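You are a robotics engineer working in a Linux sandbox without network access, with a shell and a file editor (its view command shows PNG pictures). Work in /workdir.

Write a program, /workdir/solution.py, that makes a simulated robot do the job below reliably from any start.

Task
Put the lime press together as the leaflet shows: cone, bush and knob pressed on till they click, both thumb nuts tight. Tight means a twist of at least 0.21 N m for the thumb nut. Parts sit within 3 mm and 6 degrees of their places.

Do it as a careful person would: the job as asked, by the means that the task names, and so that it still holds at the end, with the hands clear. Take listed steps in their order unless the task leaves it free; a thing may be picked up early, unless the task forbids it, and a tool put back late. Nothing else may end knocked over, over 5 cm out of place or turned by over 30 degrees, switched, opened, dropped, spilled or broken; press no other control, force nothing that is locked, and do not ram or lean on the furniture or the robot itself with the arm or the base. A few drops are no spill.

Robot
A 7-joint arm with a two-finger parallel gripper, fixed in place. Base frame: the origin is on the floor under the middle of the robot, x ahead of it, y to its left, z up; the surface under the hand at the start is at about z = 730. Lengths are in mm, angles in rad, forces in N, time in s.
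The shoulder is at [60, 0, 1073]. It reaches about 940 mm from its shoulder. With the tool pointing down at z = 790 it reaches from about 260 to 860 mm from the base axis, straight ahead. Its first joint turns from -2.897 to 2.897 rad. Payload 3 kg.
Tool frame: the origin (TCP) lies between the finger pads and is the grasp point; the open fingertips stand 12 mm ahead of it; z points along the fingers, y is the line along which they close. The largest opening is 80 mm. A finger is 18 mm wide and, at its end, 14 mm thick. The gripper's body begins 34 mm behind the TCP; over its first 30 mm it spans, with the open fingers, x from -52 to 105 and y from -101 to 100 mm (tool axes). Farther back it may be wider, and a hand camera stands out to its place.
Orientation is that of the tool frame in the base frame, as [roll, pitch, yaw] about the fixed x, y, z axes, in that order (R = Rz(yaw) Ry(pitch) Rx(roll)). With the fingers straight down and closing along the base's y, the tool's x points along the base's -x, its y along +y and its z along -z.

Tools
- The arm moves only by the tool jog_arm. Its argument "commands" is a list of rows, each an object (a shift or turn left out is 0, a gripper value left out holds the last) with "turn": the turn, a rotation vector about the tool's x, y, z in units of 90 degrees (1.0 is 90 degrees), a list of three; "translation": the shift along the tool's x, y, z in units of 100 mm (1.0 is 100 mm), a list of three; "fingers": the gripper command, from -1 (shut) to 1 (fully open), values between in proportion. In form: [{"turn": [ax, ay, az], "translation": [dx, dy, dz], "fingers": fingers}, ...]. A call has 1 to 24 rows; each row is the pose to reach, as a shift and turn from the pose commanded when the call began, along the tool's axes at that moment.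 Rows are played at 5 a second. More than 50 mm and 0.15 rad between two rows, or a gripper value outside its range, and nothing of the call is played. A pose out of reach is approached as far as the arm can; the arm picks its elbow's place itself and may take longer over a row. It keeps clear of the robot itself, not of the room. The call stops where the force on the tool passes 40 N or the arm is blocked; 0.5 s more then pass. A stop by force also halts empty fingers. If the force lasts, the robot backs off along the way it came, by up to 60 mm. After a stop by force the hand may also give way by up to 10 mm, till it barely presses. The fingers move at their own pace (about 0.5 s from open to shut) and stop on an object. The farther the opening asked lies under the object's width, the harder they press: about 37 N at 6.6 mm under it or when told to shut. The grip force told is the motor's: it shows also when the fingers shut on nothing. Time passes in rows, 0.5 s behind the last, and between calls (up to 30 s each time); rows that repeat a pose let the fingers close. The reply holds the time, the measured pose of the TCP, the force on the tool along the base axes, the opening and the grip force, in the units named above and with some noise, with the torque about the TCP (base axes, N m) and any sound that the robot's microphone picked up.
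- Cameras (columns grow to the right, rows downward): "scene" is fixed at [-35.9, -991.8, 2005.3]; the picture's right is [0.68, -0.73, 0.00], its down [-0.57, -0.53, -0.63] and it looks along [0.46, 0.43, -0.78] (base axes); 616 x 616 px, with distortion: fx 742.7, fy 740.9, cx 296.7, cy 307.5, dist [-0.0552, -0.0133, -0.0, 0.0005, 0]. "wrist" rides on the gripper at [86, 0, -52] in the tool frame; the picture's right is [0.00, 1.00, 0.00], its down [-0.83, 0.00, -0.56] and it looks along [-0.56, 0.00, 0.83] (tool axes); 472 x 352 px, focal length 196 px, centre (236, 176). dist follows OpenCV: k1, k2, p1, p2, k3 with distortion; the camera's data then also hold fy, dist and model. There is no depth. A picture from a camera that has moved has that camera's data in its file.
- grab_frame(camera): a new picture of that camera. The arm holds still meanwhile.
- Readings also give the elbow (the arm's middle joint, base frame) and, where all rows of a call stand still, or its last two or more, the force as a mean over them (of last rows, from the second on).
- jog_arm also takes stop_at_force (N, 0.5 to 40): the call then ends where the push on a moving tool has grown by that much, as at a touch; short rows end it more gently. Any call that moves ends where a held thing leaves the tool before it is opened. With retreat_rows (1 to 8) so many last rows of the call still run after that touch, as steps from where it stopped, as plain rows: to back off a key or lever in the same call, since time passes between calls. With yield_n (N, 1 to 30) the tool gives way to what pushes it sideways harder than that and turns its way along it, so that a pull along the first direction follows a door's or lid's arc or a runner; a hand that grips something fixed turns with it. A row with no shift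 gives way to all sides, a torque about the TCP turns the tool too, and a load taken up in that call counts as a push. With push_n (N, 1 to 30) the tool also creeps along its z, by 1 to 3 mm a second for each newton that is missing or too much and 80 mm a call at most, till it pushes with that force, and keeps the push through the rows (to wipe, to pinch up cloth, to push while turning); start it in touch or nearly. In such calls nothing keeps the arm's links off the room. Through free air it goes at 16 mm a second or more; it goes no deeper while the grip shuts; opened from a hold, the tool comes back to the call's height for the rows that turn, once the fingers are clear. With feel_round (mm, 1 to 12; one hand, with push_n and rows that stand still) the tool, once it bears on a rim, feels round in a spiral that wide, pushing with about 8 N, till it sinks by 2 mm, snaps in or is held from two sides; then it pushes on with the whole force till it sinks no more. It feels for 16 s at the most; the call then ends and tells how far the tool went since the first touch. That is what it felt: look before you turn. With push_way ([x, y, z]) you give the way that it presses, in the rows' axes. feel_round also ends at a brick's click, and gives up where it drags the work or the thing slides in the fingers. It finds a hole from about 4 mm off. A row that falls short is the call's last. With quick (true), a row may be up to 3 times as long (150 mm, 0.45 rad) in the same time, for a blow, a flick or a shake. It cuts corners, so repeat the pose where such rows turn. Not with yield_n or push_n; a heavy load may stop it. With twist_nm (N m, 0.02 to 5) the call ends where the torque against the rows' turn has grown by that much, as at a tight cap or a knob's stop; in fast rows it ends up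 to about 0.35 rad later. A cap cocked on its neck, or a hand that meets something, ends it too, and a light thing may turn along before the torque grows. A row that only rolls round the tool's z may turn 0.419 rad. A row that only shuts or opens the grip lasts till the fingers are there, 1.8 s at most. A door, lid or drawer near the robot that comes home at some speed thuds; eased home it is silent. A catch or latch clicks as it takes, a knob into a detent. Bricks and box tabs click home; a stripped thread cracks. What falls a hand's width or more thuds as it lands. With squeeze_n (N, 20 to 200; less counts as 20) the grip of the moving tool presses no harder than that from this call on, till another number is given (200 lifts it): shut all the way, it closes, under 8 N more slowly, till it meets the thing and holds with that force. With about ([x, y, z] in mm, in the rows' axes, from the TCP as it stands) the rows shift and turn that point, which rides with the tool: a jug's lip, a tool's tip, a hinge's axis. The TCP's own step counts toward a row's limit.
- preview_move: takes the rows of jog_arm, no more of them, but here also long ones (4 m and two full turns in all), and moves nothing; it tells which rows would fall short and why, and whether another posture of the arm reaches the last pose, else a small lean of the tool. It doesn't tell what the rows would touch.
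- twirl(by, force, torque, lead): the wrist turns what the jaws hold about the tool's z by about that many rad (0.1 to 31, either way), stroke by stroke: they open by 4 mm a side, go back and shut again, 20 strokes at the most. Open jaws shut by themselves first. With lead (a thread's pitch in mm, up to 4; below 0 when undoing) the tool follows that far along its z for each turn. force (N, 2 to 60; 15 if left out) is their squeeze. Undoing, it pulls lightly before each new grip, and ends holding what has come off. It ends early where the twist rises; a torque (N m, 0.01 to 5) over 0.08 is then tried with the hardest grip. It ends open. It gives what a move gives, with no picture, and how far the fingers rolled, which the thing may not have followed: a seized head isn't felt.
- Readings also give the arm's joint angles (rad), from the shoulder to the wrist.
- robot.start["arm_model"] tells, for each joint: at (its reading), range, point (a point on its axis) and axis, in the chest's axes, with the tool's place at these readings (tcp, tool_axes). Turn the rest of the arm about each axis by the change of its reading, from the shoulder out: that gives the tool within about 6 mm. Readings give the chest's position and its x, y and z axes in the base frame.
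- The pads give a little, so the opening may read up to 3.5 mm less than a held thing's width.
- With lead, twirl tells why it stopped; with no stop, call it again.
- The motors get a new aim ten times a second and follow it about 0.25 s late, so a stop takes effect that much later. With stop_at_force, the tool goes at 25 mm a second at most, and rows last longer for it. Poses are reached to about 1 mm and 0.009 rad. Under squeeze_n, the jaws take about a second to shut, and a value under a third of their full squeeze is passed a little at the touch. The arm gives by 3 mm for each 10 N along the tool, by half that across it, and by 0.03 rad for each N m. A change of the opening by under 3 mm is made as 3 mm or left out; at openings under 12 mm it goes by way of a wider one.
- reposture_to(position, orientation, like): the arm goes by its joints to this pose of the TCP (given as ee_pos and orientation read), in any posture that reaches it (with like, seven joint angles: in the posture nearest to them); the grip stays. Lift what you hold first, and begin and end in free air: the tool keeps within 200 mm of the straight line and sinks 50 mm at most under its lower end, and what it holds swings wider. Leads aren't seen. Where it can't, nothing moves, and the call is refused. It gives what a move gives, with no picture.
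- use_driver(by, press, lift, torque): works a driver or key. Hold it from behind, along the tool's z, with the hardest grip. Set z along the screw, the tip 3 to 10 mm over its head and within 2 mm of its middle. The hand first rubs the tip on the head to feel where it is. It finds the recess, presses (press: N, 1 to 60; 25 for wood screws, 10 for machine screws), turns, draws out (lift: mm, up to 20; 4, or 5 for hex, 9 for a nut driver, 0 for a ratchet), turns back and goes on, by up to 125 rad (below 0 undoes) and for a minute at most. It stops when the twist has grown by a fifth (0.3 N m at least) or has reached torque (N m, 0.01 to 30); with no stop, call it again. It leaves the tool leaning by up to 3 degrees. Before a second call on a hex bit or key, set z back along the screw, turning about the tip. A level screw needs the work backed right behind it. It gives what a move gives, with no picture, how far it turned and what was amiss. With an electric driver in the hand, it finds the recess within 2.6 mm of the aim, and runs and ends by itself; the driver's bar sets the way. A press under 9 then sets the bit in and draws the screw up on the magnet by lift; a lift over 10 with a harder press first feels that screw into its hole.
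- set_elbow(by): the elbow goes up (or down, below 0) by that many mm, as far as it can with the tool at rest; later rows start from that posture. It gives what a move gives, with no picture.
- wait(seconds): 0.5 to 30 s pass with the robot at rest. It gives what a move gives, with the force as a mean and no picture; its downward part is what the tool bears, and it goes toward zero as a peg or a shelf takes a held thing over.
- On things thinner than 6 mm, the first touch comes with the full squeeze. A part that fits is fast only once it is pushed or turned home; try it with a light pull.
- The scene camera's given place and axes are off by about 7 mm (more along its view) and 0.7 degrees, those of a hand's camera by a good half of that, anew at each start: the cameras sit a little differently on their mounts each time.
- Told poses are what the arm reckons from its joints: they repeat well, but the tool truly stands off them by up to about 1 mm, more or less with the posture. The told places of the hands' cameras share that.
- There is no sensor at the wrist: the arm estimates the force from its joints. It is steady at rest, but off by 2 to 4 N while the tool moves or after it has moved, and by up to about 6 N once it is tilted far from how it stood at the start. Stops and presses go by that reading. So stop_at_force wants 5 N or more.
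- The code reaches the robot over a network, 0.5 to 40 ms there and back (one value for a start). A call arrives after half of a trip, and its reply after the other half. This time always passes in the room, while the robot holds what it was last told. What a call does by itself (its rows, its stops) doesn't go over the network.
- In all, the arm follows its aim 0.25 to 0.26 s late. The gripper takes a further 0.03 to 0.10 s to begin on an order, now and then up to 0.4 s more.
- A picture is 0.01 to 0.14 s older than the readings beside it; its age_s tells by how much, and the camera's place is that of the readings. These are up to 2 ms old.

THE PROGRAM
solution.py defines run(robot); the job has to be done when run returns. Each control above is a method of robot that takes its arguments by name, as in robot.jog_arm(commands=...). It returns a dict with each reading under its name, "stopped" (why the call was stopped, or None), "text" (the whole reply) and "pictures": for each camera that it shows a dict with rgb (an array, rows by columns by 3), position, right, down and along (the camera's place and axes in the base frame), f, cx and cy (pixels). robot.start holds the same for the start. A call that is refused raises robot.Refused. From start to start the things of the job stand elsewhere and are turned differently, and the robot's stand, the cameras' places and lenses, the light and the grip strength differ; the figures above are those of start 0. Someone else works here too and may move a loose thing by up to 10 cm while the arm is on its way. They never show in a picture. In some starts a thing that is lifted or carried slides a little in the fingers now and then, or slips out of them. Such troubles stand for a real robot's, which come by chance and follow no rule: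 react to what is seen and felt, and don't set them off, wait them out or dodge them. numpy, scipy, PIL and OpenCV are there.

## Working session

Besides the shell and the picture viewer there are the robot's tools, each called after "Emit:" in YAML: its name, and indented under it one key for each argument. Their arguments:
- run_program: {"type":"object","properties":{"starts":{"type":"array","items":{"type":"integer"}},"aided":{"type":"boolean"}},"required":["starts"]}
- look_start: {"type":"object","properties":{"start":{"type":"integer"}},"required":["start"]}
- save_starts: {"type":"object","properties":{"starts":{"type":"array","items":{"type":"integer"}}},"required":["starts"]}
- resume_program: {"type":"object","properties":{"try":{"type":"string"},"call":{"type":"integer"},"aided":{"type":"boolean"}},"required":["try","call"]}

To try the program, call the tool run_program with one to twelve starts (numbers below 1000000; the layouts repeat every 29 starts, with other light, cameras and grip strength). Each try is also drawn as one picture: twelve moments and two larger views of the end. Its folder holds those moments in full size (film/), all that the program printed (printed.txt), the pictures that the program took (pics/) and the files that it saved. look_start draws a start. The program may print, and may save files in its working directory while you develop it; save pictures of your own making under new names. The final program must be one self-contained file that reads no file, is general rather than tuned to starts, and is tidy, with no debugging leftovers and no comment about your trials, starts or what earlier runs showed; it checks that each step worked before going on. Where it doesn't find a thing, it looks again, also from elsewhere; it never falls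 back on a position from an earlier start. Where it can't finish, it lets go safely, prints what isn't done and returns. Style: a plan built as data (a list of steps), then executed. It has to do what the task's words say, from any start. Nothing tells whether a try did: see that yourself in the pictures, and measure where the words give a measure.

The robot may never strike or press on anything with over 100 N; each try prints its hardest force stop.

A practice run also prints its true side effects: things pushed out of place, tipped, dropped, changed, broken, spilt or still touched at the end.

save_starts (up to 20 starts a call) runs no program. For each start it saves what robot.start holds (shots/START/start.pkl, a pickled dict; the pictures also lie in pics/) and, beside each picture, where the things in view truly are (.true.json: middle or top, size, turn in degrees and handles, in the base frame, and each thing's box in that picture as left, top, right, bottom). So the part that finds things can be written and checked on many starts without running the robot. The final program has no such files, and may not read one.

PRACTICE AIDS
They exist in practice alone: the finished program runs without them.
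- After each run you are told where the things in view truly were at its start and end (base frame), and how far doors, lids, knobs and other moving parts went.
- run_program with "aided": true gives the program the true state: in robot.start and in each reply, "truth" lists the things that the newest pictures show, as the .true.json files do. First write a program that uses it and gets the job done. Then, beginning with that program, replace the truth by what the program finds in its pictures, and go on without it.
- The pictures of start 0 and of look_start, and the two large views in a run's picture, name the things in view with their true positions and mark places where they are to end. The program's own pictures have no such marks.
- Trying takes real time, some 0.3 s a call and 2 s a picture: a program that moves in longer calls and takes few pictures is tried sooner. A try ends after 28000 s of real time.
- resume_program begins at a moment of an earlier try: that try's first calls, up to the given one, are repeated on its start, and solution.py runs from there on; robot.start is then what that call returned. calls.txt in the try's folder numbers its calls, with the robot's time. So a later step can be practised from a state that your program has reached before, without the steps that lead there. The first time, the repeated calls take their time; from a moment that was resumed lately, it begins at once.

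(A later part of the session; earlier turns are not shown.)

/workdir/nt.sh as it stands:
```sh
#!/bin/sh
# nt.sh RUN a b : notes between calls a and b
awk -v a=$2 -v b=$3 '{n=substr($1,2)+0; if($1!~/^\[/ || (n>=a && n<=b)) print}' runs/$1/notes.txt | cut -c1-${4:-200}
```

```bash
cd /workdir; ./dg.py 032 150 | head -150
```

```text
== 032_start17 cpu 428 pics 138 calls 546
   [39] grip [0.2 0.45 0.52 0.16 0.07 0.06] [-0.12 0. 45.9 -0.06] [ 0.61 0.14 43.94 0.64]
   [55] sits cup [0.48 0.61] 0.6 [682.8 -48.4 787.2] t0 (true [683.0, -50.0, 786.0] t0)
   [64] hover 0.01 [ 3.59 -2.4 0. ] cost 0.08 lean 0
   [64] ## Trouble: the sieve isn't where it was
   [74] stock 0.48 0.54 [-0.57 1.03]
   [80] sits cup [0.46 0.59] 0.7 [682.9 -48.4 787.1] t0 (true [683.0, -50.0, 786.0] t0)
   [97] grip [0.22 0.53 0.6 0.1 ] [ 0.29 0. 22.1 0.06] [ 0.27 -0.37 19.34 1.85]
   [103] mate 0.25 [ 1.43 -0.34]
   [105] insert [1.47 0.42] short by 3.7 [1.6, -1.0, 2.2]
   [106] pushed 3.4 [-1.7, -1.2, 9.2]
   [108] mate 0.27 [ 1.44 -0.43]
   [110] insert [1.45 0.33] short by 3.8 [0.8, -2.1, 2.2]
   [111] pushed 3.6 [0.3, -2.7, 7.6]
   [113] mate 0.27 [ 1.48 -0.52]
   [115] insert [0.91 0.82] short by 4.2 [0.6, -2.0, 1.7]
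   [116] pushed 3.9 [-0.3, -3.1, 8.5]
   [118] mate 0.27 [ 1.51 -0.53]
   [120] insert [ 2.4 -0.54] short by 3.7 [-1.3, -0.2, 2.2]
   [121] pushed 3.6 [-2.1, -0.6, 7.0]
   [123] mate 0.29 [ 1.43 -0.53]
   [125] insert [0.22 1.56] short by 3.6 [1.0, -1.5, 2.7]
   [126] pushed 3.5 [-0.2, -1.4, 7.9]
   [128] mate 0.24 [ 0.71 -0.21]
   [130] insert [ 2.07 -0.9 ] short by 3.9 [0.1, 0.1, -0.1]
   [131] pushed 3.7 [-2.3, 1.6, 8.2]
   [133] mate 0.33 [ 1.43 -0.28]
   [135] insert [ 0.79 -0.2 ] short by 3.6 [-0.2, 0.3, 1.5]
   [136] pushed 3.6 [0.8, 0.1, 5.9]
   [138] mate 0.28 [ 1.29 -0.34]
   [140] insert [2.11 1.12] short by 3.6 [0.3, -1.5, 1.8]
   [141] pushed 3.5 [-0.3, -2.3, 7.8]
   [143] mate 0.29 [ 1.46 -0.29]
   [145] insert [-0.14 0.38] short by 3.6 [0.3, 0.5, 1.7]
   [146] pushed 3.3 [-0.7, -0.6, 7.4]
   [148] mate 0.25 [ 0.62 -0.09]
   [150] insert [2.21 0.69] short by 4.0 [-0.3, -1.3, 2.3]
   [151] pushed 3.6 [-1.3, -1.5, 7.5]
   [153] mate 0.27 [0.9 0.16]
   [155] insert [0.93 2.6 ] short by 4.1 [-1.2, -1.4, 4.3]
   [156] pushed 3.7 [-2.1, -2.7, 6.6]
   [158] mate 0.26 [ 0.95 -0.05]
   [160] insert [ 1.1 -1.01] short by 3.9 [0.8, -1.5, 2.4]
   [161] pushed 3.6 [0.2, -1.9, 9.0]
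   [162] ## Trouble: the sieve doesn't go into its place
   [164] stage [652.43 221.69 761.83] cost 0.53 tilt 0
   [179] stock 0.58 0.59 [0.18 0.75]
   [185] sits cup [0.46 0.59] 1.0 [682.7 -47.9 787.1] t1 (true [683.0, -49.0, 786.0] t0)
   [197] grip [0.21 0.48 0.59 0.31] [-0.23 -0. 22.5 0. ] [-0.01 -0.4 19.76 1.52]
   [205] insert [-0.4 0.28] short by 3.0 [-0.8, -0.8, 7.3]
   [206] pushed 2.9 [-1.2, -1.1, 7.8]
   [226] grip [0.46 0.53 0.6 0.6 0.59 0.53 0.02] [ 0.2 -0. 17.3 -0.11] [ 0.82 0.2 15.48 0.39]
   [241] sits cone [0.43 0.64] 2.2 [682.9 -47.4 844.2] t6 (true [683.0, -49.0, 841.0] t0)
   [243] hover 0.38 [ 0.07 -0.29 0. ] cost 0.39 lean 0
   [257] hover 0.34 [ 0.35 -0.68 0. ] cost 2.23 lean 21
   [262] grip [0.38 0.44 0.49 0.49 0.17 0.14 0.12] [37.1 0. 97.59 20.91] [37.33 0.17 94.37 21.92]
   [263] stage [562.65 220.86 843.99] cost 0.57 tilt 0
   [306] grip [0.35 0.47 0.53 0.53] [-0.19 0. 15.5 -0.11] [-0.45 -0.01 12.96 -0.1 ]
   [336] grip [0.66 0.72 0.78 0.06] [ 0.1 -0. 22.3 -0.11] [ 0.14 -0.01 21.29 -0.97]
   [342] insert [1.09 2.22] short by 10.0 [2.0, -0.1, 0.7]
   [343] pushed 10.0 [0.5, 0.3, 7.2]
   [348] insert [1.22 1.16] short by 9.7 [2.0, -2.0, 2.1]
   [349] pushed 9.7 [1.0, -2.0, 7.0]
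   [354] insert [0.61 2.15] short by 9.8 [0.8, -2.4, 1.2]
   [355] pushed 9.7 [-0.2, -2.0, 7.1]
   [360] insert [0.81 0. ] short by 9.5 [0.3, -0.4, 2.8]
   [361] pushed 9.5 [0.2, 0.6, 7.7]
   [367] pushed 2.4 [-0.6, -2.0, 7.7]
   [374] sits bush [0.37 0.5 ] 0.5 [682.9 -49.1 907.9] t1 (true [683.0, -50.0, 906.0] t0)
   [399] grip [0.33 0.34 0.37 0.05 0.05] [ 0.03 0. 14.4 -0.11] [ 0.1 0.09 12.77 -0.45]
   [405] insert [-0.05 2.34] short by 7.7 [-1.0, -0.2, -0.5]
   [406] pushed 7.5 [-1.4, -0.6, 7.6]
   [416] sits thumb nut [0.55 0.76] 1.2 [ 683. -116.8 921.2] t1 (true [683.0, -118.0, 920.0] t0)
   [434] track [0.65 0.65] [-0.37 -1.26] -0.54 rough [-0.41 -1.07] [682.25 -49.26]
   [439] inspect thumb nut 0.37 [ 683.1 -395.1 752.9] t0 (true [682.0, -396.0, 750.0] t0)
   [447] grip [0.4 0.44 0.5 0.01 0.03] [ 0.46 0. 15.2 0. ] [ 0.56 -0.02 13.03 -0.44]
   [451] track [0.28 0.28] [1.11 0.3 ] 0.95 rough [ 1.86 -3.94] [683.36 -48.97]
   [453] insert [-0.27 0.82] short by 7.7 [0.2, -1.4, 1.9]
   [454] pushed 7.6 [0.3, -0.6, 8.1]
   [456] track [0.27 0.27] [-0.43 -0.29] -0.07 rough [-0.14 -3.31] [682.93 -49.26]
   [476] proof None [-0.11, 0.08, 0.01] 29.2
   [482] track [0.49 0.49] [1.33 3.41] -0.45 rough [1.34 3.74] [683.54 -46.4 ]
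   [482] sits thumb nut [0.43 0.72] 0.9 [683.9 22.2 914.5] t1 (true [684.0, 21.0, 913.0] t0)
   [482] ## Trouble: the thumb nut isn't tight
   [491] stock 0.57 0.58 [0.05 0.75]
   [523] grip [0.39 0.34 0.37 0.05 0. 0.02] [ 0.34 0. 21.3 0. ] [-2.16 0.04 21.3 0. ]
== 032_start18 cpu 113 pics 99 calls 381
   [68] grip [0.54 0.43 0.54 0.54] [-0.64 0. 21.9 0. ] [-0.58 0.2 21.25 0.07]
   [162] draw [-56.57 -56.57 0. ] [ 0.44 -0.39 -2.08] [0.4, -0.1, 1.7]
   [164] drawn [4.9, 2.9, 8.0] [715.3 352.6 767.3] None
   [182] grip [0.34 0.53 0.6 0.6 ] [-1.63 0.02 13.3 -0.11] [-1.28 0.05 17.37 0.66]
   [311] proof None [0.09, 0.04, 0.04] 0.0
   [317] track [0.16 0.57] [5.22 4.71] -5.68 rough [5.47 4.74] [483.12 559.76]
   [317] ## Trouble: the thumb nut isn't tight
   [326] stock 0.66 0.65 [0.23 0.23]
   [359] grip [0.61 0.64 0.64 0.64 0. 0. ] [-0.28 0. 21.4 -0.17] [-2.05 -0.01 22.3 -0. ]
== 032_start2 cpu 233 pics 121 calls 465
   [41] grip [0.72 0.65 0.72 0.22 0.18 0.16] [21.44 0. 40.58 28.07] [20.84 0. 41.25 28.5 ]
   [42] stage [579.19 349.27 788.7 ] cost 1.79 tilt 0
   [60] grip [0.51 0.52 0.58 0.57 0.07 0.06] [-0.1 0. 45.8 -0.23] [-0.77 -0.04 46.73 0.29]
   [177] grip [0.57 0.52 0.59 0.59] [-1.98 -0. 15.27 -6.99] [-2. -0.09 15.87 -7.28]
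   [178] stage [580.89 319.32 758.5 ] cost 1.17 tilt 0
   [195] ## Trouble: the cross bar slipped out of the fingers
   [204] stock 0.68 0.69 [0.21 0.18]
   [220] grip [0.54 0.63 0.71 0.71] [ 0.46 0. 13.5 -0.23] [-0.57 -0.07 13.98 -0.42]
   [256] insert [0.86 1.58] short by 8.0 [-1.1, 0.5, -3.4]
   [257] pushed 0.1 [-3.0, 1.1, 8.0]
   [330] draw [-110.87 -45.92 0. ] [ 0.26 -0.38 -5.22] [-2.2, 0.7, -1.1]
   [332] drawn [5.2, 4.4, 8.0] [ 753.4 -111.4 760.4] None
   [339] inspect thumb nut 0.02 [ 763.6 -123.2 731.7] t89 (true [843.0, -81.0, 750.0] t0)
   [354] draw [-84.85 -84.85 0. ] [ 0.25 -0.25 -2.85] [-1.4, -0.1, -0.2]
   [356] ## [356] STOPPED jog_arm: stopped in row 14: the force on the tool passed its limit at 40 N (the readings are from after the stop); the commande
   [356] drawn [-1.9, -1.4, 0.2] [ 802.6 -110.2 770. ] stopped in row 14: the force on the tool passed its limit at 40 N (the readings are from after the
   [363] inspect thumb nut 0.02 [ 767.7 -169.7 774.8] t48 (true [824.0, -102.0, 750.0] t0)
   [379] grip [0.49 0.51 0.39 0.39 0.39] [ -9.28 0. 13.98 -41.88] [-10.62 0.03 17.41 -26.1 ]
   [380] stage [611.02 261.29 762.81] cost 0.73 tilt 0
   [443] grip [0.67 0.66 0.72 0.72 0. 0. ] [ 0.42 0. 20.8 0. ] [-0.12 0.05 21.33 -0.16]
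== 032_start21 cpu 118 pics 101 calls 387
   [39] grip [0.49 0.52 0.58 0.52 0.08 0.06] [ 0.34 0. 46.1 0. ] [-0.27 0.1 46.58 0.46]
   [43] track [0.83 0.83] [-1.34 -0.15] 0.06 rough [-1.36 -0.47] [681.18 50.68]
   [45] track [0.59 0.83] [ 1.34 -0.25] 0.03 rough [ 1.38 -0.57] [682.52 50.43]
   [76] mate 0.28 [-1.13 -1.37]
   [94] hover 0.0 [0. 0. 0.] cost 0.08 lean 0
   [94] ## Trouble: the cone isn't where it was
   [104] stock 0.68 0.7 [-0.57 -0.08]
   [184] draw [-45.92 110.87 0. ] [ 0.43 0.03 -1.92] [-0.9, -0.6, 0.2]
   [186] drawn [2.5, -2.5, 6.1] [ 682.7 -236.2 768.7] None
   [210] insert [0. 0.] short by 15.1 [-2.4, 1.0, -1.8]
   [325] insert [ 0.07 -0.26] short by 4.6 [-2.2, 1.5, 1.3]
   [326] pushed 0.3 [-5.5, -0.2, 1.3]
== 032_start22 cpu 119 pics 96 calls 384
   [42] grip [0.64 0.6 0.68 0.67 0.08 0.07] [-0.17 0. 45.8 0. ] [-0.58 0.1 46.15 0.66]
   [157] review thumb nut 0.21
   [163] draw [-120. 0. 0.] [ 0.32 0.13 -1.3 ] [-0.5, 0.1, 2.3]
   [165] drawn [1.9, 1.6, 8.1] [ 574.1 -386.9 766.5] None
   [178] grip [0.56 0.5 0.57 0.57] [-0.37 0. 13.1 -0.11] [-1.55 -0.09 13.32 0. ]
   [216] insert [-1.1 0.66] short by 9.0 [0.0, 0.6, 0.0]
   [217] pushed 0.5 [-2.0, -0.7, 7.8]
   [282] track [0.72 0.73] [-0.98 -1.33] -0.99 rough [-1.03 -1.2 ] [681.14 -51.15]
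   [298] grip [0.42 0.34 0.36 0.36 0.36] [-11.53 0. 13.87 -48.99] [-10.87 -0.01 14.62 -48.99]
   [299] grip [0.43 0.34 0.39 0.39 0.39] [-10.87 -0.01 14.62 -48.99] [-10.87 -0.05 14.62 -48.99]
   [299] stage [562.11 156.47 760.3 ] cost 0.8 tilt 0
   [329] track [0.71 0.71] [-0.93 -0.96] 0.13 rough [-0.71 -1.03] [680.23 -51.21]
== 032_start24 cpu 114 pics 99 calls 377
   [27] find sieve 0.51 [532.9 147. 757.2] t174 (true [532.0, 146.0, 754.0] t0)
   [35] hover 0.03 [-1.78 -0.74 0. ] cost 1.2 lean 0
   [35] ## Trouble: the cup isn't where it was
   [46] stock 0.61 0.63 [-0.18 0.55]
   [180] grip [0.36 0.35 0.4 0.06] [ 8.29 -0. 15.3 28.07] [ 7.84 -0.14 15.22 28.04]
   [181] stage [531.41 219.78 759.61] cost 0.81 tilt 0
```

View /workdir/runs/032_start28/film.png

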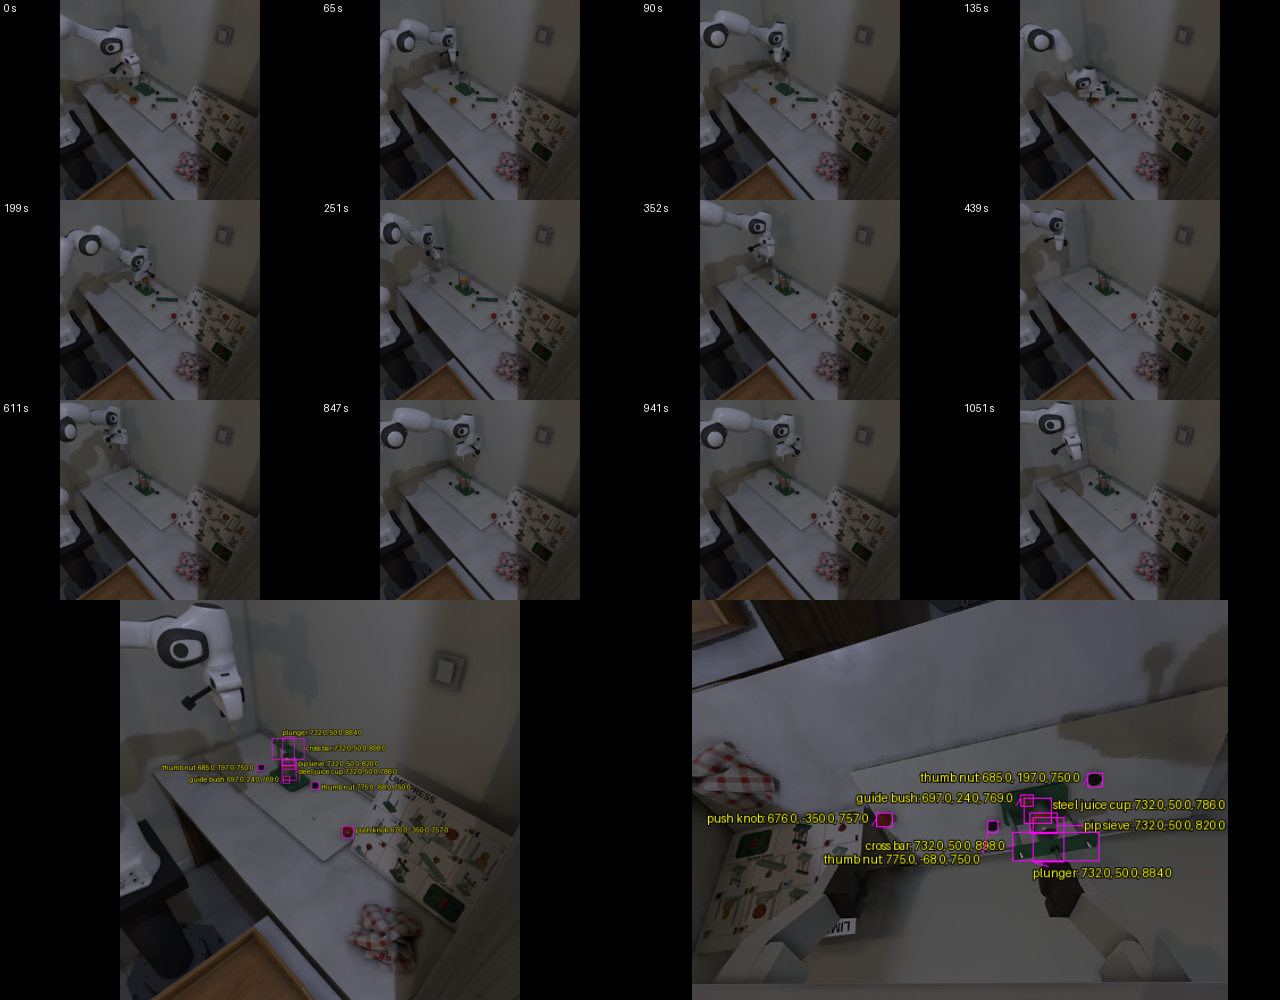

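```bash
cd /workdir; ./dg.py 032 150 | sed -n '150,215p'; ./nt.sh 032_start28 215 300 | cut -c1-170
```

```text
   [181] stage [531.41 219.78 759.61] cost 0.81 tilt 0
   [236] insert [ 0.22 -0.37] short by 8.0 [1.5, -0.4, -0.5]
   [237] pushed 0.3 [0.1, 1.1, 7.4]
   [297] track [0.65 0.65] [-1.05 -1.58] -0.3 rough [-1.14 -1.53] [680.77 -51.61]
== 032_start26 cpu 211 pics 114 calls 429
   [35] hover 0.0 [3.21 2.29 0. ] cost 0.09 lean 0
   [35] ## Trouble: the cup isn't where it was
   [45] stock 0.77 0.77 [-0.35 -0.14]
   [150] stage [590.77 329.8 846.1 ] cost 1.1 tilt 0
   [259] draw [-110.87 -45.92 0. ] [ 0.28 -0.11 -3.51] [-0.3, -2.1, 2.1]
   [261] drawn [6.5, 1.4, 6.2] [ 708.5 -211.1 760.3] None
   [266] inspect thumb nut 0.01 [ 737.6 -228. 750. ] t180 (true [809.0, -182.0, 750.0] t0)
   [276] draw [-110.87 -45.92 0. ] [ 0.44 -0.29 -2.47] [-1.3, -1.0, 0.5]
   [278] drawn [8.1, 2.6, 8.7] [ 705.4 -214.7 758.3] None
   [284] inspect thumb nut 0.01 [ 728.9 -234.4 749.9] t180 (true [799.0, -188.0, 750.0] t0)
   [298] stage [591.61 329.21 757.4 ] cost 0.97 tilt 0
== 032_start27 cpu 109 pics 96 calls 359
   [65] hover 0.0 [1.08 0.69 0. ] cost 0.08 lean 0
   [65] ## Trouble: the sieve isn't where it was
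   [75] stock 0.65 0.69 [-0.17 0.69]
   [257] insert [-0.8 -0.78] short by 4.0 [-2.5, 1.5, 7.4]
   [258] pushed 0.1 [-3.6, 5.6, 8.1]
== 032_start28 cpu 646 pics 228 calls 644
   [44] grip [0.52 0.5 0.57 0.56 0.03 0.03] [ 0.1 0. 46.7 0.29] [ 0.27 0.02 47.24 0.73]
   [48] ## [48] STOPPED jog_arm: stopped in row 3: the held thing left the tool; the commanded pose is now the measured one F=[1.1, -0.3, 1.5] p=[731.7, 
   [48] ## Trouble: the cup slipped out of the fingers
   [59] stock 0.54 0.56 [-0.62 0.42]
   [78] grip [0.57 0.5 0.57 0.57] [ 0.24 0. 21.9 -0.11] [ 0.57 0.09 21.43 -0.7 ]
   [83] ## [83] STOPPED jog_arm: stopped in row 2: the held thing left the tool; the commanded pose is now the measured one F=[1.3, 0.8, 0.7] p=[732.4, 4
   [83] ## Trouble: the sieve slipped out of the fingers
   [92] stock 0.57 0.65 [-1.76 0.72]
   [92] find sieve 0.58 [729.1 51. 816.3] t14 (true [732.0, 50.0, 820.0] t0)
   [148] stage [580.79 349.34 846.3 ] cost 1.13 tilt 0
   [226] ## [226] STOPPED reposture_to: the held thing left the tool; the commanded pose is now the measured one F=[0.6, 4.3, 5.4] p=[700.1, 10.5, 997.2]
   [226] ## [226] heard thud in reposture_to
   [226] ## Trouble: the bush slipped out of the fingers
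   [235] stock 0.62 0.61 [ 0.1 -0.17]
   [235] find bush 0.05 [869.5 539.1 740.4] t0 (true [697.0, 24.0, 769.0] t66)
   [239] sits bush [0. 0.] 2.3 [730.4 48.6 900.7] t1 (true [697.0, 24.0, 769.0] t66)
   [251] find bush 0.05 [ 360.6 -285.6 854.1] t54 (true [697.0, 24.0, 769.0] t66)
   [259] find bush 0.03 [350.9 168.8 943. ] t146 (true [697.0, 24.0, 769.0] t66)
   [267] find bush 0.04 [882. 540.6 740.7] t0 (true [697.0, 24.0, 769.0] t66)
   [275] find bush 0.06 [ 368.3 -278.4 867.9] t58 (true [697.0, 24.0, 769.0] t66)
   [283] find bush 0.04 [351.8 160.5 930.3] t128 (true [697.0, 24.0, 769.0] t66)
   [283] ## Trouble: the bush can't be found
   [292] stock 0.61 0.6 [-0.22 0.14]
   [292] find bush 0.05 [881.5 540. 740.5] t0 (true [697.0, 24.0, 769.0] t66)
   [296] sits bush [0. 0.] 2.4 [730.9 48.5 900.5] t1 (true [697.0, 24.0, 769.0] t66)
   [308] find bush 0.06 [ 356.5 -286.4 849.1] t54 (true [697.0, 24.0, 769.0] t66)
   [316] find bush 0.04 [354.1 171.3 939.1] t109 (true [697.0, 24.0, 769.0] t66)
   [324] find bush 0.03 [890.2 541.5 741.2] t0 (true [697.0, 24.0, 769.0] t66)
   [332] find bush 0.05 [410.9 534. 740.6] t180 (true [697.0, 24.0, 769.0] t66)
   [340] find bush 0.04 [351.6 166.4 933.1] t8 (true [697.0, 24.0, 769.0] t66)
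   [340] ## Trouble: the bush can't be found
   [349] stock 0.64 0.63 [-0.16 -0.18]
   [349] find bush 0.04 [379.1 528.6 740.3] t0 (true [697.0, 24.0, 769.0] t66)
   [353] sits bush [0. 0.] 2.7 [730.8 48.5 900.6] t1 (true [697.0, 24.0, 769.0] t66)
   [365] find bush 0.05 [ 387.9 -261.1 897.1] t57 (true [697.0, 24.0, 769.0] t66)
   [373] find bush 0.04 [352.9 172.6 941.6] t125 (true [697.0, 24.0, 769.0] t66)
   [381] find bush 0.05 [864. 537.8 741. ] t0 (true [697.0, 24.0, 769.0] t66)
   [389] find bush 0.07 [ 383.1 -262.9 891.7] t55 (true [697.0, 24.0, 769.0] t66)
   [397] find bush 0.04 [355.8 175.1 945.9] t109 (true [697.0, 24.0, 769.0] t66)
   [397] ## Trouble: the bush can't be found
   [406] stock 0.62 0.61 [-0.11 -0.11]
   [406] find bush 0.04 [846.5 545. 741.2] t180 (true [697.0, 24.0, 769.0] t66)
   [410] sits bush [0. 0.] 2.7 [730.7 48.8 900.8] t1 (true [697.0, 24.0, 769.0] t66)
[217] inspect bush 0.88 [ 638.3 -173.4  753.5] t0 (true [639.0, -173.0, 752.0] t0)
[220] hover 0.88 [-0.06  1.62  0.  ] cost 0.07 lean 0
[223] gap 26.6
[226] ##   [226] STOPPED reposture_to: the held thing left the tool; the commanded pose is now the measured one F=[0.6, 4.3, 5.4] p=[700.1, 10.5, 997.2]
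[226] ##   [226] heard thud in reposture_to
[226] ## Trouble: the bush slipped out of the fingers
[235] stock 0.62 0.61 [ 0.1  -0.17]
[235] find bush 0.05 [869.5 539.1 740.4] t0 (true [697.0, 24.0, 769.0] t66)
[239] sits bush [0. 0.] 2.3 [730.4  48.6 900.7] t1 (true [697.0, 24.0, 769.0] t66)
[243] sits cross bar [0.64 0.65] 0.6 [731.1  50.8 897.6] t0 (true [732.0, 50.0, 898.0] t0)
[251] find bush 0.05 [ 360.6 -285.6  854.1] t54 (true [697.0, 24.0, 769.0] t66)
[259] find bush 0.03 [350.9 168.8 943. ] t146 (true [697.0, 24.0, 769.0] t66)
[267] find bush 0.04 [882.  540.6 740.7] t0 (true [697.0, 24.0, 769.0] t66)
[275] find bush 0.06 [ 368.3 -278.4  867.9] t58 (true [697.0, 24.0, 769.0] t66)
[283] find bush 0.04 [351.8 160.5 930.3] t128 (true [697.0, 24.0, 769.0] t66)
[283] ## Trouble: the bush can't be found
[292] stock 0.61 0.6 [-0.22  0.14]
[292] find bush 0.05 [881.5 540.  740.5] t0 (true [697.0, 24.0, 769.0] t66)
[296] sits bush [0. 0.] 2.4 [730.9  48.5 900.5] t1 (true [697.0, 24.0, 769.0] t66)
[300] sits cross bar [0.64 0.64] 0.6 [731.   50.9 898.1] t1 (true [732.0, 50.0, 898.0] t0)
cpu 646 pics 228 calls 644
```

```bash
cd /workdir; cat dev/lib.py; cat rec.py; cat /tmp/t8.py; cat dev/rec.py
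```

```text
import glob, sys, time, pickle
sys.path.insert(0,'/workdir')
for _f in sorted(glob.glob('/workdir/dev/src/*.py')): exec(compile(open(_f).read(),_f,'exec'))
from rec import load, br, sheet, label
np.set_printoptions(precision=2,suppress=True,linewidth=170)
SH={'steel juice cup':CUP,'pip sieve':SIEVE,'ribbed cone':CONE,'plunger':PLUNGER,'cross bar':BAR,'guide bush':BUSH,'thumb nut':NUT,'push knob':KNOB}
class FakeRobot:
    def __init__(s,start): s.start=start
def replay(d,keep=None):
    L=load(d); arm=Arm(FakeRobot(L[0][2])); eye=Eye(arm); P=[]; gap=80
    for i,(n,kw,e,tag) in enumerate(L):
        gap=e.get('finger_gap',gap)
        if n=='grab_frame' and 'wrist' in e['pictures'] and (keep is None or tag in keep):
            p=Picture(e['pictures']['wrist'],eye,gap); p.tag=tag; p.i=i; p.truth=e.get('truth'); p.gap=gap; P.append(p)
    return L,eye,P
def draw(p,bodies,others=(),scale=2,size=None,at=None):
    im=np.clip(p.colour[:,:,::-1]*215,0,255).astype(np.uint8); im=cv2.resize(im,None,fx=scale,fy=scale,interpolation=cv2.INTER_CUBIC)
    for b in bodies:
        for q in (p.outline(b,[o for o in others if o is not b],spacing=3).pixels+0.5)*scale-0.5: cv2.circle(im,tuple((q*8).round().astype(int)),6,(255,0,255),-1,cv2.LINE_AA,3)
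    if size: im=cv2.getRectSubPix(im,(size,size),tuple(map(float,np.clip(p.project(bodies[0].middle if at is None else at),0,p.size)*scale)))
    return im
STANDS={0:(682,-100,0),1:(588.4,446.9,45),3:(588.4,446.9,45),5:(517.7,517.6,45),7:(682,-50,0),9:(682,-150,0),15:(682,0,0),19:(682,-50,0),20:(623.7,482.2,45),23:(553,482.2,45),25:(732,-50,0),27:(411.6,-553,-45)}
def calib(s,tags=('first','survey','cal'),z=.01,keep=None):
    L,eye,P=replay(f'runs/017_start{s}',keep); x,y,a=STANDS[s]; s0=frame((x,y,742),a*DEG*UP)
    site=eye.fit(Body(STAND,s0),(10,10,0,0,0,.05),[p for p in P if p.tag in tags],[],reaches=(12,8,5,3,2,1.5,1.5),calibrate=True)
    return eye,P,site
def truths(P):
    d={}
    for p in P:
        for t in p.truth or []: d[(t['name'],tuple(t['centre']))]=t
    return list(d.values())
from scipy.spatial import cKDTree
def dimfit(build,dims,items,rounds=4,reach=2,verbose=True):
    """build(**dims)->Shape; dims name->(value,sd); items: (pictures, pose, others, placer, spread)"""
    names=list(dims); x0=np.array([dims[k][0] for k in names],float); sd=np.array([dims[k][1] for k in names],float); x=x0.copy(); poses=[it[1] for it in items]
    for r in range(rounds):
        mk=lambda x:build(**dict(zip(names,x))); sh=mk(x); shs=[mk(x+0.3*e) for e in np.eye(len(x))]; H=np.diag(1/sd**2); g=(x-x0)/sd**2; allm=[]
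        for k,(pics,_,others,placer,spread) in enumerate(items):
            eye=pics[0].eye; poses[k]=T=eye.fit(Body(sh,poses[k]),spread,pics,others,reaches=(4,reach,1.5) if r==0 else (1.5,)); Js=[];ms=[];ws=[];Ps=[]
            for p in pics:
                o=p.outline(Body(sh,T),others)
                if len(o.points)<5: continue
                e,q=p.find_edges(o,reach); m=((o.pixels-e)*o.normals).sum(1)-eye.bleed*(o.paints!='hole'); J=[]
                for s2 in shs:
                    o2=p.outline(Body(s2,T),None,spacing=0.7); d,i=cKDTree(np.c_[o2.pixels,3*o2.normals]).query(np.c_[o.pixels,3*o.normals]); J.append(np.where(d<2,((o2.pixels[i]-o.pixels)*o.normals).sum(1)/0.3,0))
                Pj=[((p.project(apply(T@frame(0.01*s[:3],0.01*s[3:]),o.points))-o.pixels)*o.normals).sum(1)/0.01 for s in np.diag(np.array(spread)+1e-6)]
                Js.append(np.transpose(J+Pj)); ms.append(m); ws.append(3*q/(1+(m/0.5)**2)); allm+=list(m[q>.5])
            if not Js: continue
            J=np.vstack(Js); m=np.concatenate(ms); w=np.concatenate(ws); n=len(x); A=J.T*w@J; b=J.T@(w*m); Ai=inv(A[n:,n:]+np.eye(len(spread)))
            H+=A[:n,:n]-A[:n,n:]@Ai@A[n:,:n]; g+=b[:n]-A[:n,n:]@Ai@b[n:]
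        x=x-np.linalg.solve(H,g)
    if verbose: print({k:round(float(v),2) for k,v in zip(names,x)},'mad',round(float(np.median(np.abs(allm))),3))
    return mk(x),poses

def cached(s,keep=None):
    L,eye,P=replay(f'runs/017_start{s}',keep); eye.mount,eye.bleed,site,T=pickle.load(open('/workdir/dev/cal017.pkl','rb'))[s]
    return eye,P,site,T
def tbody(t): return Body(SH[t['name']],frame(np.array(t['centre'])-SH[t['name']].middle,t['yaw']*DEG*UP))
def kit():
    return {'push knob':[Part(KNOB,None,'KNOB',38,20,22)],'pip sieve':[Part(SIEVE,None,'SIEVE',58,16,22)],'cross bar':[Part(BAR,None,'BAR',32,8,16.5,round=False)],'ribbed cone':[Part(CONE,None,'CONE',36,12,19)],'guide bush':[Part(BUSH,None,'BUSH',28,15.5,23)],
      'steel juice cup':[Part(CUP,None,'CUP',58,40,50)],'plunger':[Part(PLUNGER,None,'PLUNGER',10,100,108)],'thumb nut':[Part(NUT,None,'NUT',30,11,15),Part(NUT,None,'NUT',30,11,15)]}
def session(d):
    """replay a full run and recalibrate"""
    L=load(d); arm=Arm(FakeRobot(L[0][2])); eye=Eye(arm); gaps={}; gap=80
    for i,(n,kw,e,tag) in enumerate(L): gap=e.get('finger_gap',gap); gaps[i]=gap
    def pic(i):
        p=Picture(L[i][2]['pictures']['wrist'],eye,gaps[i]); p.truth=L[i][2].get('truth'); p.i=i; return p
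    idx=[i for i,l in enumerate(L) if l[0]=='grab_frame']; P=[pic(i) for i in idx[:12]]
    bench=Bench([]); l,pose=Finder(eye,bench).stand(P[:1])
    site=eye.calibrate(Body(STAND,pose),P)
    return L,eye,pic,site
def note(*a): pass
import json
def layout(s):
    """offline world of a layout from its truth"""
    start=pickle.load(open(f'/workdir/shots/{s}/start.pkl','rb')); T={}
    for f in glob.glob(f'/workdir/shots/{s}/pics/*.true.json'):
        d=json.load(open(f))
        for t in (d if isinstance(d,list) else d.get('things') or list(d.values())[0]): T[(t['name'],tuple(t['centre']))]=t
    return start,list(T.values())
STANDS.update({4:(588.4,446.9,45),6:(682,-50,0)})
def world(s):
    st,T=layout(s); x=[t for t in T if t['name']=='press stand']
    if x: x,y,a=*x[0]['centre'][:2],x[0]['yaw']+90
    elif s in STANDS: x,y,a=STANDS[s]
    else: return None
    bench=Bench([Part(pose=None,**e) for e in KIT]); bench.set_site(frame((x,y,742),a*DEG*UP)); mover=Mover(Arm(FakeRobot(st)),bench)
    for t in T:
        if t['name'] in SH:
            p=next(p for p in bench.parts if p.shape is SH[t['name']] and p.pose is None)
            p.pose=frame(t['centre'],t['yaw']*DEG*UP)@frame(turn=(t['tilt']*DEG,0,0))@frame(-p.shape.middle)
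    return Fitter(Hands(Scout(mover)))
STANDS.update({8:(588.4,446.9,45)})
def quick(d):
    """session with cached calibration"""
    L=load(d); arm=Arm(FakeRobot(L[0][2])); eye=Eye(arm); gaps={}; gap=80
    for i,(n,kw,e,tag) in enumerate(L): gap=e.get('finger_gap',gap); gaps[i]=gap
    def pic(i):
        p=Picture(L[i][2]['pictures']['wrist'],eye,gaps[i]); p.truth=L[i][2].get('truth'); p.i=i; p.gap=gaps[i]; return p
    eye.mount,eye.bleed,site=pickle.load(open('/tmp/cal.pkl','rb'))[d]
    return L,eye,pic,site,[i for i,l in enumerate(L) if l[0]=='grab_frame']
import re
def picks(name,runs=None,limit=14):
    """(eye, inspect pictures, hover picture, held picture, body) of straight picks of a part"""
    out=[]; shape=next(e['shape'] for e in KIT if e['name']==name)
    for d in runs or pickle.load(open('/tmp/cal.pkl','rb')):
        N=open(d+'/notes.txt').read().split('\n'); Q=None
        for k,l in enumerate(N):
            m=re.match(r'\[(\d+)\] inspect '+name+r' \S+ \[(.*?)\] t0 ',l)
            if not m or k+2>=len(N) or not re.match(r'\[\d+\] hover .* lean 0',N[k+1]) or '] gap' not in N[k+2]: continue
            Q=Q or quick(d); L,eye,pic,site,idx=Q; j=idx.index(int(m[1])); c=np.array(m[2].split(),float)
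            if abs(c[2]-742-shape.middle[2])>3: continue
            P=[pic(i) for i in idx[j-1:j+3]]; yaw=heading(P[2].hand[:3,0])
            out.append((eye,P[:2],P[2],P[3],Body(shape,frame((*c[:2],742),yaw*UP))))
            if len(out)>=limit: return out
    return out
import pickle, cv2, numpy as np, glob
def load(d):
    L=pickle.load(open(d+'/rec.pkl','rb'))
    for n,kw,e,tag in L:
        for p in e['pictures'].values(): p['rgb']=cv2.imdecode(p['rgb'],1)
    return L
def br(im):
    im=im.astype(np.float32); return np.clip((im/np.percentile(im,99.0))**0.8*255,0,255).astype(np.uint8)
def sheet(ims,cols,out='v/a.png'):
    H=max(i.shape[0] for i in ims); W=max(i.shape[1] for i in ims)
    ims=[cv2.copyMakeBorder(i,0,H-i.shape[0],0,W-i.shape[1],0) for i in ims]
    while len(ims)%cols: ims.append(ims[0]*0)
    cv2.imwrite(out,np.vstack([np.hstack(ims[i:i+cols]) for i in range(0,len(ims),cols)]))
def label(im,t):
    im=np.ascontiguousarray(im); cv2.putText(im,str(t),(4,16),0,0.5,(0,0,255),1,cv2.LINE_AA); return im
if __name__=='__main__':
    import sys
    L=load(sys.argv[1]); sc=float(sys.argv[2]); cols=int(sys.argv[3])
    idx=[i for i,l in enumerate(L) if l[0]=='grab_frame']
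    if len(sys.argv)>4: a,b=map(int,sys.argv[4].split(':')); idx=[i for i in idx if a<=i<=b]
    sheet([label(cv2.resize(br(L[i][2]['pictures']['wrist']['rgb'])[:,:,::-1],None,fx=sc,fy=sc,interpolation=cv2.INTER_CUBIC if sc>1 else cv2.INTER_AREA),f'{i} {L[i][3]}') for i in idx],cols)
import pickle,sys,numpy as np
L=pickle.load(open(sys.argv[1]+'/rec.pkl','rb'))
for r in sys.argv[2:]:
    a,b=map(int,r.split(':'))
    for i in range(a,b+1):
        n,kw,e,t=L[i]
        print(i,n,len(kw.get('commands',[])),{k:v for k,v in kw.items() if k not in('commands','like','orientation','position')},e.get('clock'),e.get('ee_pos'),'gap',e.get('finger_gap'),'gf',e.get('grasp_force'),e.get('contact_force'),e.get('heard') or '',(e.get('stopped') or '')[:50])
    print()


# ================= development recorder =================
import pickle as _pk, time as _tm, traceback as _tb
np.set_printoptions(precision=2, suppress=True, linewidth=170)
class _Rec:
    def __init__(s, robot):
        s._r = robot; s.start = robot.start; s.Refused = robot.Refused; s.log = []; s.tag = ''; s.truth = {}; s.npic = 0
        s._keep('start', {}, robot.start)
    def _keep(s, name, kw, r):
        e = dict(r); e.pop('text', None)
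        e['pictures'] = {c: {**p, 'rgb': cv2.imencode('.png', p['rgb'])[1]} for c, p in (r.get('pictures') or {}).items()}
        s.log.append((name, kw, e, s.tag))
        if r.get('truth') is not None: s.truth = r['truth']
    def __getattr__(s, name):
        f = getattr(s._r, name)
        def call(**kw):
            r = f(**kw); s._keep(name, kw, r)
            if name == 'grab_frame': s.npic += 1
            if r.get('stopped') and 'stop_at_force' not in kw and 'twist_nm' not in kw and name != 'twirl': print(f'  [{len(s.log)-1}] STOPPED {name}: {r["stopped"]} F={r.get("contact_force")} p={r.get("ee_pos")}')
            if r.get('heard'): print(f'  [{len(s.log)-1}] heard {r["heard"]} in {name}')
            return r
        return call
    def save(s): _pk.dump(s.log, open('rec.pkl', 'wb'))
```

```bash
cd /workdir; python3 rec.py runs/032_start28 1 3 226:252
```

```text
(no output)
```

View /workdir/v/a.png

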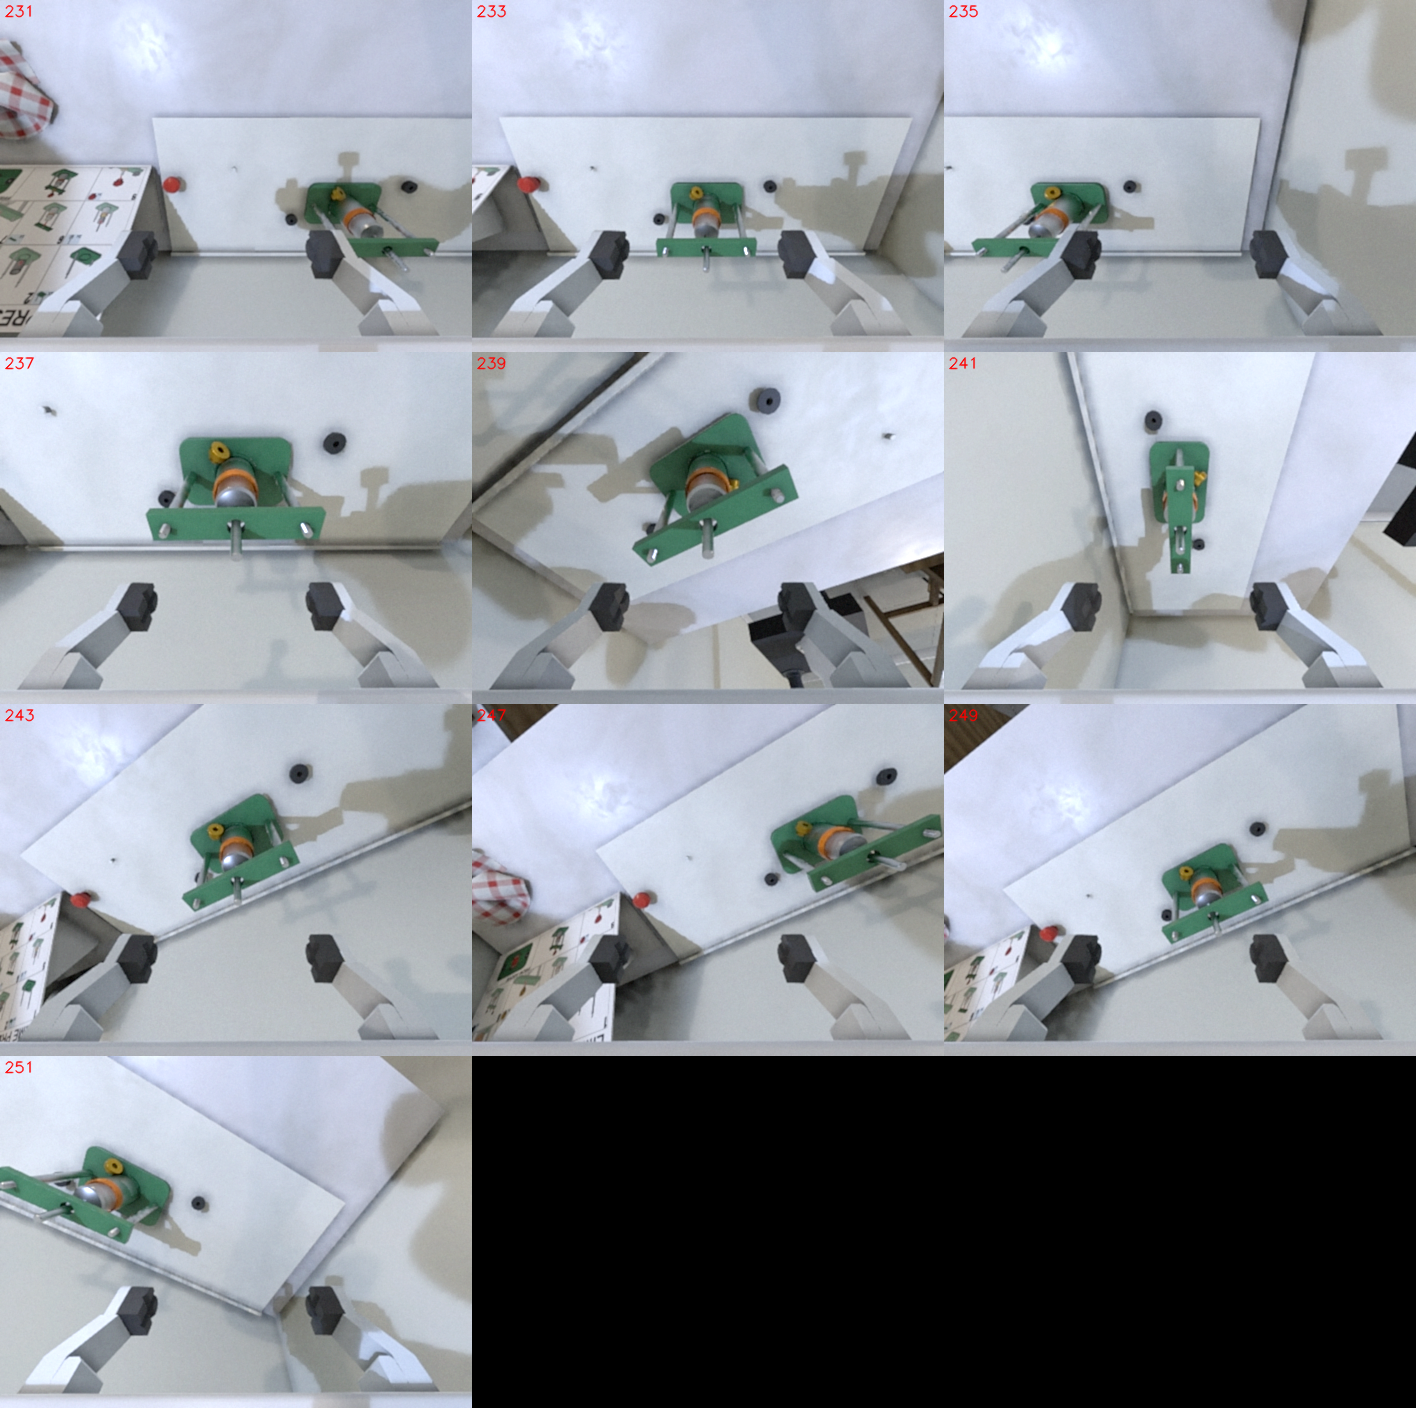

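```bash
cd /workdir; python3 /tmp/t8.py runs/032_start18 303:313; ./nt.sh 032_start18 300 317 | cut -c1-260; python3 /tmp/t8.py runs/032_start2 328:333 352:357; python3 /tmp/t8.py runs/032_start26 257:262; ./nt.sh 032_start2 320 380 | cut -c1-200;  ./nt.sh 032_start17 465 482 | cut -c1-260
```

```text
303 jog_arm 6 {'stop_at_force': 8.0} 598.9 [434.6, 600.8, 925.6] gap 38.6 gf 0.0 [0.0, 0.3, 1.2]  
304 twirl 0 {'by': 12, 'force': 20, 'torque': 0.4, 'lead': 1.25} 639.5 [434.7, 600.7, 923.8] gap 44.8 gf 0.1 [1.7, -0.6, -0.1]  
305 twirl 0 {'by': 12, 'force': 20, 'torque': 0.4, 'lead': 1.25} 688.8 [434.4, 600.8, 920.3] gap 44.8 gf 0.1 [0.0, 0.9, -0.9]  
306 twirl 0 {'by': 12, 'force': 20, 'torque': 0.4, 'lead': 1.25} 737.0 [433.5, 599.8, 917.3] gap 44.8 gf 0.1 [1.6, 0.0, 0.7]  
307 twirl 0 {'by': 12, 'force': 20, 'torque': 0.4, 'lead': 1.25} 792.0 [434.5, 601.9, 917.3] gap 45.1 gf 0.0 [0.0, -0.4, -0.4]  
308 twirl 0 {'by': 12, 'force': 20, 'torque': 0.4, 'lead': 1.25} 847.9 [408.8, 607.1, 913.6] gap 0.0 gf 0.0 [1.0, -0.3, -0.9]  the grip shut on nothing
309 jog_arm 7 {} 849.8 [408.3, 605.4, 913.2] gap 0.0 gf 0.1 [-2.4, -7.5, 2.3]  
310 jog_arm 1 {} 850.5 [408.2, 605.5, 913.2] gap 0.0 gf 0.3 [-2.1, -7.5, 1.4]  
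311 jog_arm 20 {'twist_nm': 0.35} 855.0 [408.4, 606.8, 913.6] gap 0.0 gf 0.0 [0.6, -0.7, 0.2]  
312 jog_arm 1 {} 855.9 [408.3, 606.8, 913.6] gap 42.1 gf 0.1 [0.5, -0.7, 0.0]  
313 jog_arm 2 {} 856.9 [408.9, 607.3, 959.0] gap 42.1 gf 0.2 [-0.1, 0.6, -0.4]  

[304] twirl [434.7 600.7 923.8] None 12.008 [1.7, -0.6, -0.1]
[305] twirl [434.4 600.8 920.3] None 12.008 [0.0, 0.9, -0.9]
[306] twirl [433.5 599.8 917.3] None 12.008 [1.6, 0.0, 0.7]
[307] twirl [434.5 601.9 917.3] None 12.008 [0.0, -0.4, -0.4]
[308] twirl [408.8 607.1 913.6] the grip shut on nothing 8.552 [1.0, -0.3, -0.9]
[311] proof None [0.09, 0.04, 0.04] 0.0
[317] track [0.16 0.57] [5.22 4.71] -5.68 rough [5.47 4.74] [483.12 559.76]
[317] sits thumb nut [0.66 0.7 ] 0.3 [440.5 612.7 911.7] t2 (true [440.0, 612.0, 912.0] t0)
[317] ## Trouble: the thumb nut isn't tight
cpu 113 pics 99 calls 381
328 jog_arm 1 {} 713.2 [861.0, -66.6, 830.6] gap 0.0 gf 34.8 [-1.5, 0.7, -2.0]  
329 jog_arm 2 {} 714.1 [861.1, -66.5, 792.1] gap 0.0 gf 34.9 [-2.1, 0.9, -1.1]  
330 jog_arm 8 {'stop_at_force': 6} 716.1 [861.5, -66.6, 775.2] gap 0.0 gf 34.4 [-2.2, 0.7, -1.1]  stopped in row 7: the force on the tool changed by
331 jog_arm 8 {'push_n': 8, 'push_way': [0.34383700856284727, -0.46950969413681565, 0.8132261423823672]} 718.2 [862.0, -66.8, 775.0] gap 0.0 gf 35.1 [-3.9, 1.6, 8.6]  
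332 jog_arm 24 {'push_n': 8, 'push_way': [0.34852783777316104, -0.46701985500679843, 0.8126627845094139]} 723.5 [753.4, -111.4, 760.4] gap 0.0 gf 34.3 [5.2, 4.4, 8.0]  
333 jog_arm 2 {} 725.2 [751.0, -111.8, 795.2] gap 0.0 gf 35.3 [-3.0, -1.8, -2.5]  

352 jog_arm 1 {} 783.4 [843.2, -69.2, 825.5] gap 0.0 gf 34.6 [-3.0, -0.2, -0.9]  
353 jog_arm 2 {} 784.3 [843.0, -69.1, 787.0] gap 0.0 gf 34.5 [-0.3, -0.1, -1.0]  
354 jog_arm 8 {'stop_at_force': 6} 786.1 [843.5, -69.1, 772.4] gap 0.0 gf 35.0 [-1.4, -0.1, -0.2]  stopped in row 7: the force on the tool changed by
355 jog_arm 8 {'push_n': 8, 'push_way': [2.0816681711721685e-17, -0.1737069983390538, 0.9847973795294319]} 788.2 [844.3, -69.2, 772.4] gap 0.0 gf 35.0 [-3.6, -0.3, 7.8]  
356 jog_arm 24 {'push_n': 8, 'push_way': [0.003999989333341298, -0.170750462938335, 0.9853061856558485]} 791.5 [802.6, -110.2, 770.0] gap 0.0 gf 0.0 [-1.9, -1.4, 0.2]  stopped in row 14: the force on the tool passed it
357 jog_arm 2 {} 792.5 [802.2, -109.0, 810.1] gap 0.0 gf 0.1 [-1.9, 0.6, -2.0]  

257 jog_arm 1 {} 417.1 [816.0, -166.9, 830.1] gap 0.0 gf 33.7 [0.0, -0.7, 0.5]  
258 jog_arm 2 {} 418.0 [816.1, -167.1, 792.1] gap 0.0 gf 34.1 [0.1, -0.9, 0.5]  
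259 jog_arm 8 {'stop_at_force': 6} 420.0 [816.5, -167.1, 775.9] gap 0.0 gf 33.5 [-0.3, -2.1, 2.1]  stopped in row 7: the force on the tool changed by
260 jog_arm 8 {'push_n': 8, 'push_way': [0.4697433201466797, -0.2990533707127311, 0.8306071843193554]} 422.1 [816.5, -167.1, 775.8] gap 0.0 gf 34.4 [-2.3, -0.7, 8.0]  
261 jog_arm 24 {'push_n': 8, 'push_way': [0.47062588817115797, -0.2988940936197001, 0.8301647994117595]} 427.5 [708.5, -211.1, 760.3] gap 0.0 gf 33.8 [6.5, 1.4, 6.2]  
262 jog_arm 2 {} 428.4 [705.3, -212.6, 796.1] gap 0.0 gf 33.3 [0.2, -0.3, -1.8]  

[324] inspect thumb nut 0.59 [859.9 -72.  750. ] t0 (true [860.0, -72.0, 750.0] t0)
[327] hover 0.43 [-0.83 -0.23  0.  ] cost 3.04 lean 36
[330] draw [-110.87  -45.92    0.  ] [ 0.26 -0.38 -5.22] [-2.2, 0.7, -1.1]
[331] pressing [-3.9, 1.6, 8.6] [862.  -66.8 775. ]
[332] drawn [5.2, 4.4, 8.0] [ 753.4 -111.4  760.4] None
[339] inspect thumb nut 0.02 [ 763.6 -123.2  731.7] t89 (true [843.0, -81.0, 750.0] t0)
[339] find thumb nut 0.56 [843.  -81.8 751.2] t0 (true [843.0, -81.0, 750.0] t0)
[346] inspect thumb nut 0.73 [843.4 -80.6 749.8] t0 (true [843.0, -81.0, 750.0] t0)
[351] hover 0.73 [0.31 0.2  0.  ] cost 1.51 lean 10
[354] draw [-84.85 -84.85   0.  ] [ 0.25 -0.25 -2.85] [-1.4, -0.1, -0.2]
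[355] pressing [-3.6, -0.3, 7.8] [844.3 -69.2 772.4]
[356] ##   [356] STOPPED jog_arm: stopped in row 14: the force on the tool passed its limit at 40 N (the readings are from after the stop); the commanded pose is now the measured one F=[-1.9, -1.4, 0.
[356] drawn [-1.9, -1.4, 0.2] [ 802.6 -110.2  770. ] stopped in row 14: the force on the tool passed its limit at 40 N (the readings are from after the stop); the commanded pose is now the measured on
[363] inspect thumb nut 0.02 [ 767.7 -169.7  774.8] t48 (true [824.0, -102.0, 750.0] t0)
[363] find thumb nut 0.57 [ 824.1 -101.5  750. ] t0 (true [824.0, -102.0, 750.0] t0)
[370] inspect thumb nut 0.78 [ 824.7 -101.4  749.9] t0 (true [824.0, -102.0, 750.0] t0)
[374] hover 0.63 [-0.31 -0.69  0.  ] cost 2.83 lean 42
[377] gap 28.7
[379] grip [0.49 0.51 0.39 0.39 0.39] [ -9.28   0.    13.98 -41.88] [-10.62   0.03  17.41 -26.1 ]
[380] stage [611.02 261.29 762.81] cost 0.73 tilt 0
cpu 233 pics 121 calls 465
[466] hover 0.63 [-0.31  0.    0.  ] cost 0.2 lean 0
[471] twirl [681.6  18.2 921.2] None 12.008 [0.5, -0.5, 1.7]
[472] twirl [681.4  17.8 918.6] None 12.008 [1.1, -1.0, 0.2]
[473] twirl [684.4  21.7 918.5] None 7.313 [-0.1, -2.2, 0.4]
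[476] proof None [-0.11, 0.08, 0.01] 29.2
[482] track [0.49 0.49] [1.33 3.41] -0.45 rough [1.34 3.74] [683.54 -46.4 ]
[482] sits thumb nut [0.43 0.72] 0.9 [683.9  22.2 914.5] t1 (true [684.0, 21.0, 913.0] t0)
[482] ## Trouble: the thumb nut isn't tight
cpu 428 pics 138 calls 546
```

```bash
cd /workdir; python3 rec.py runs/032_start17 1 3 0:40
```

```text
(no output)
```

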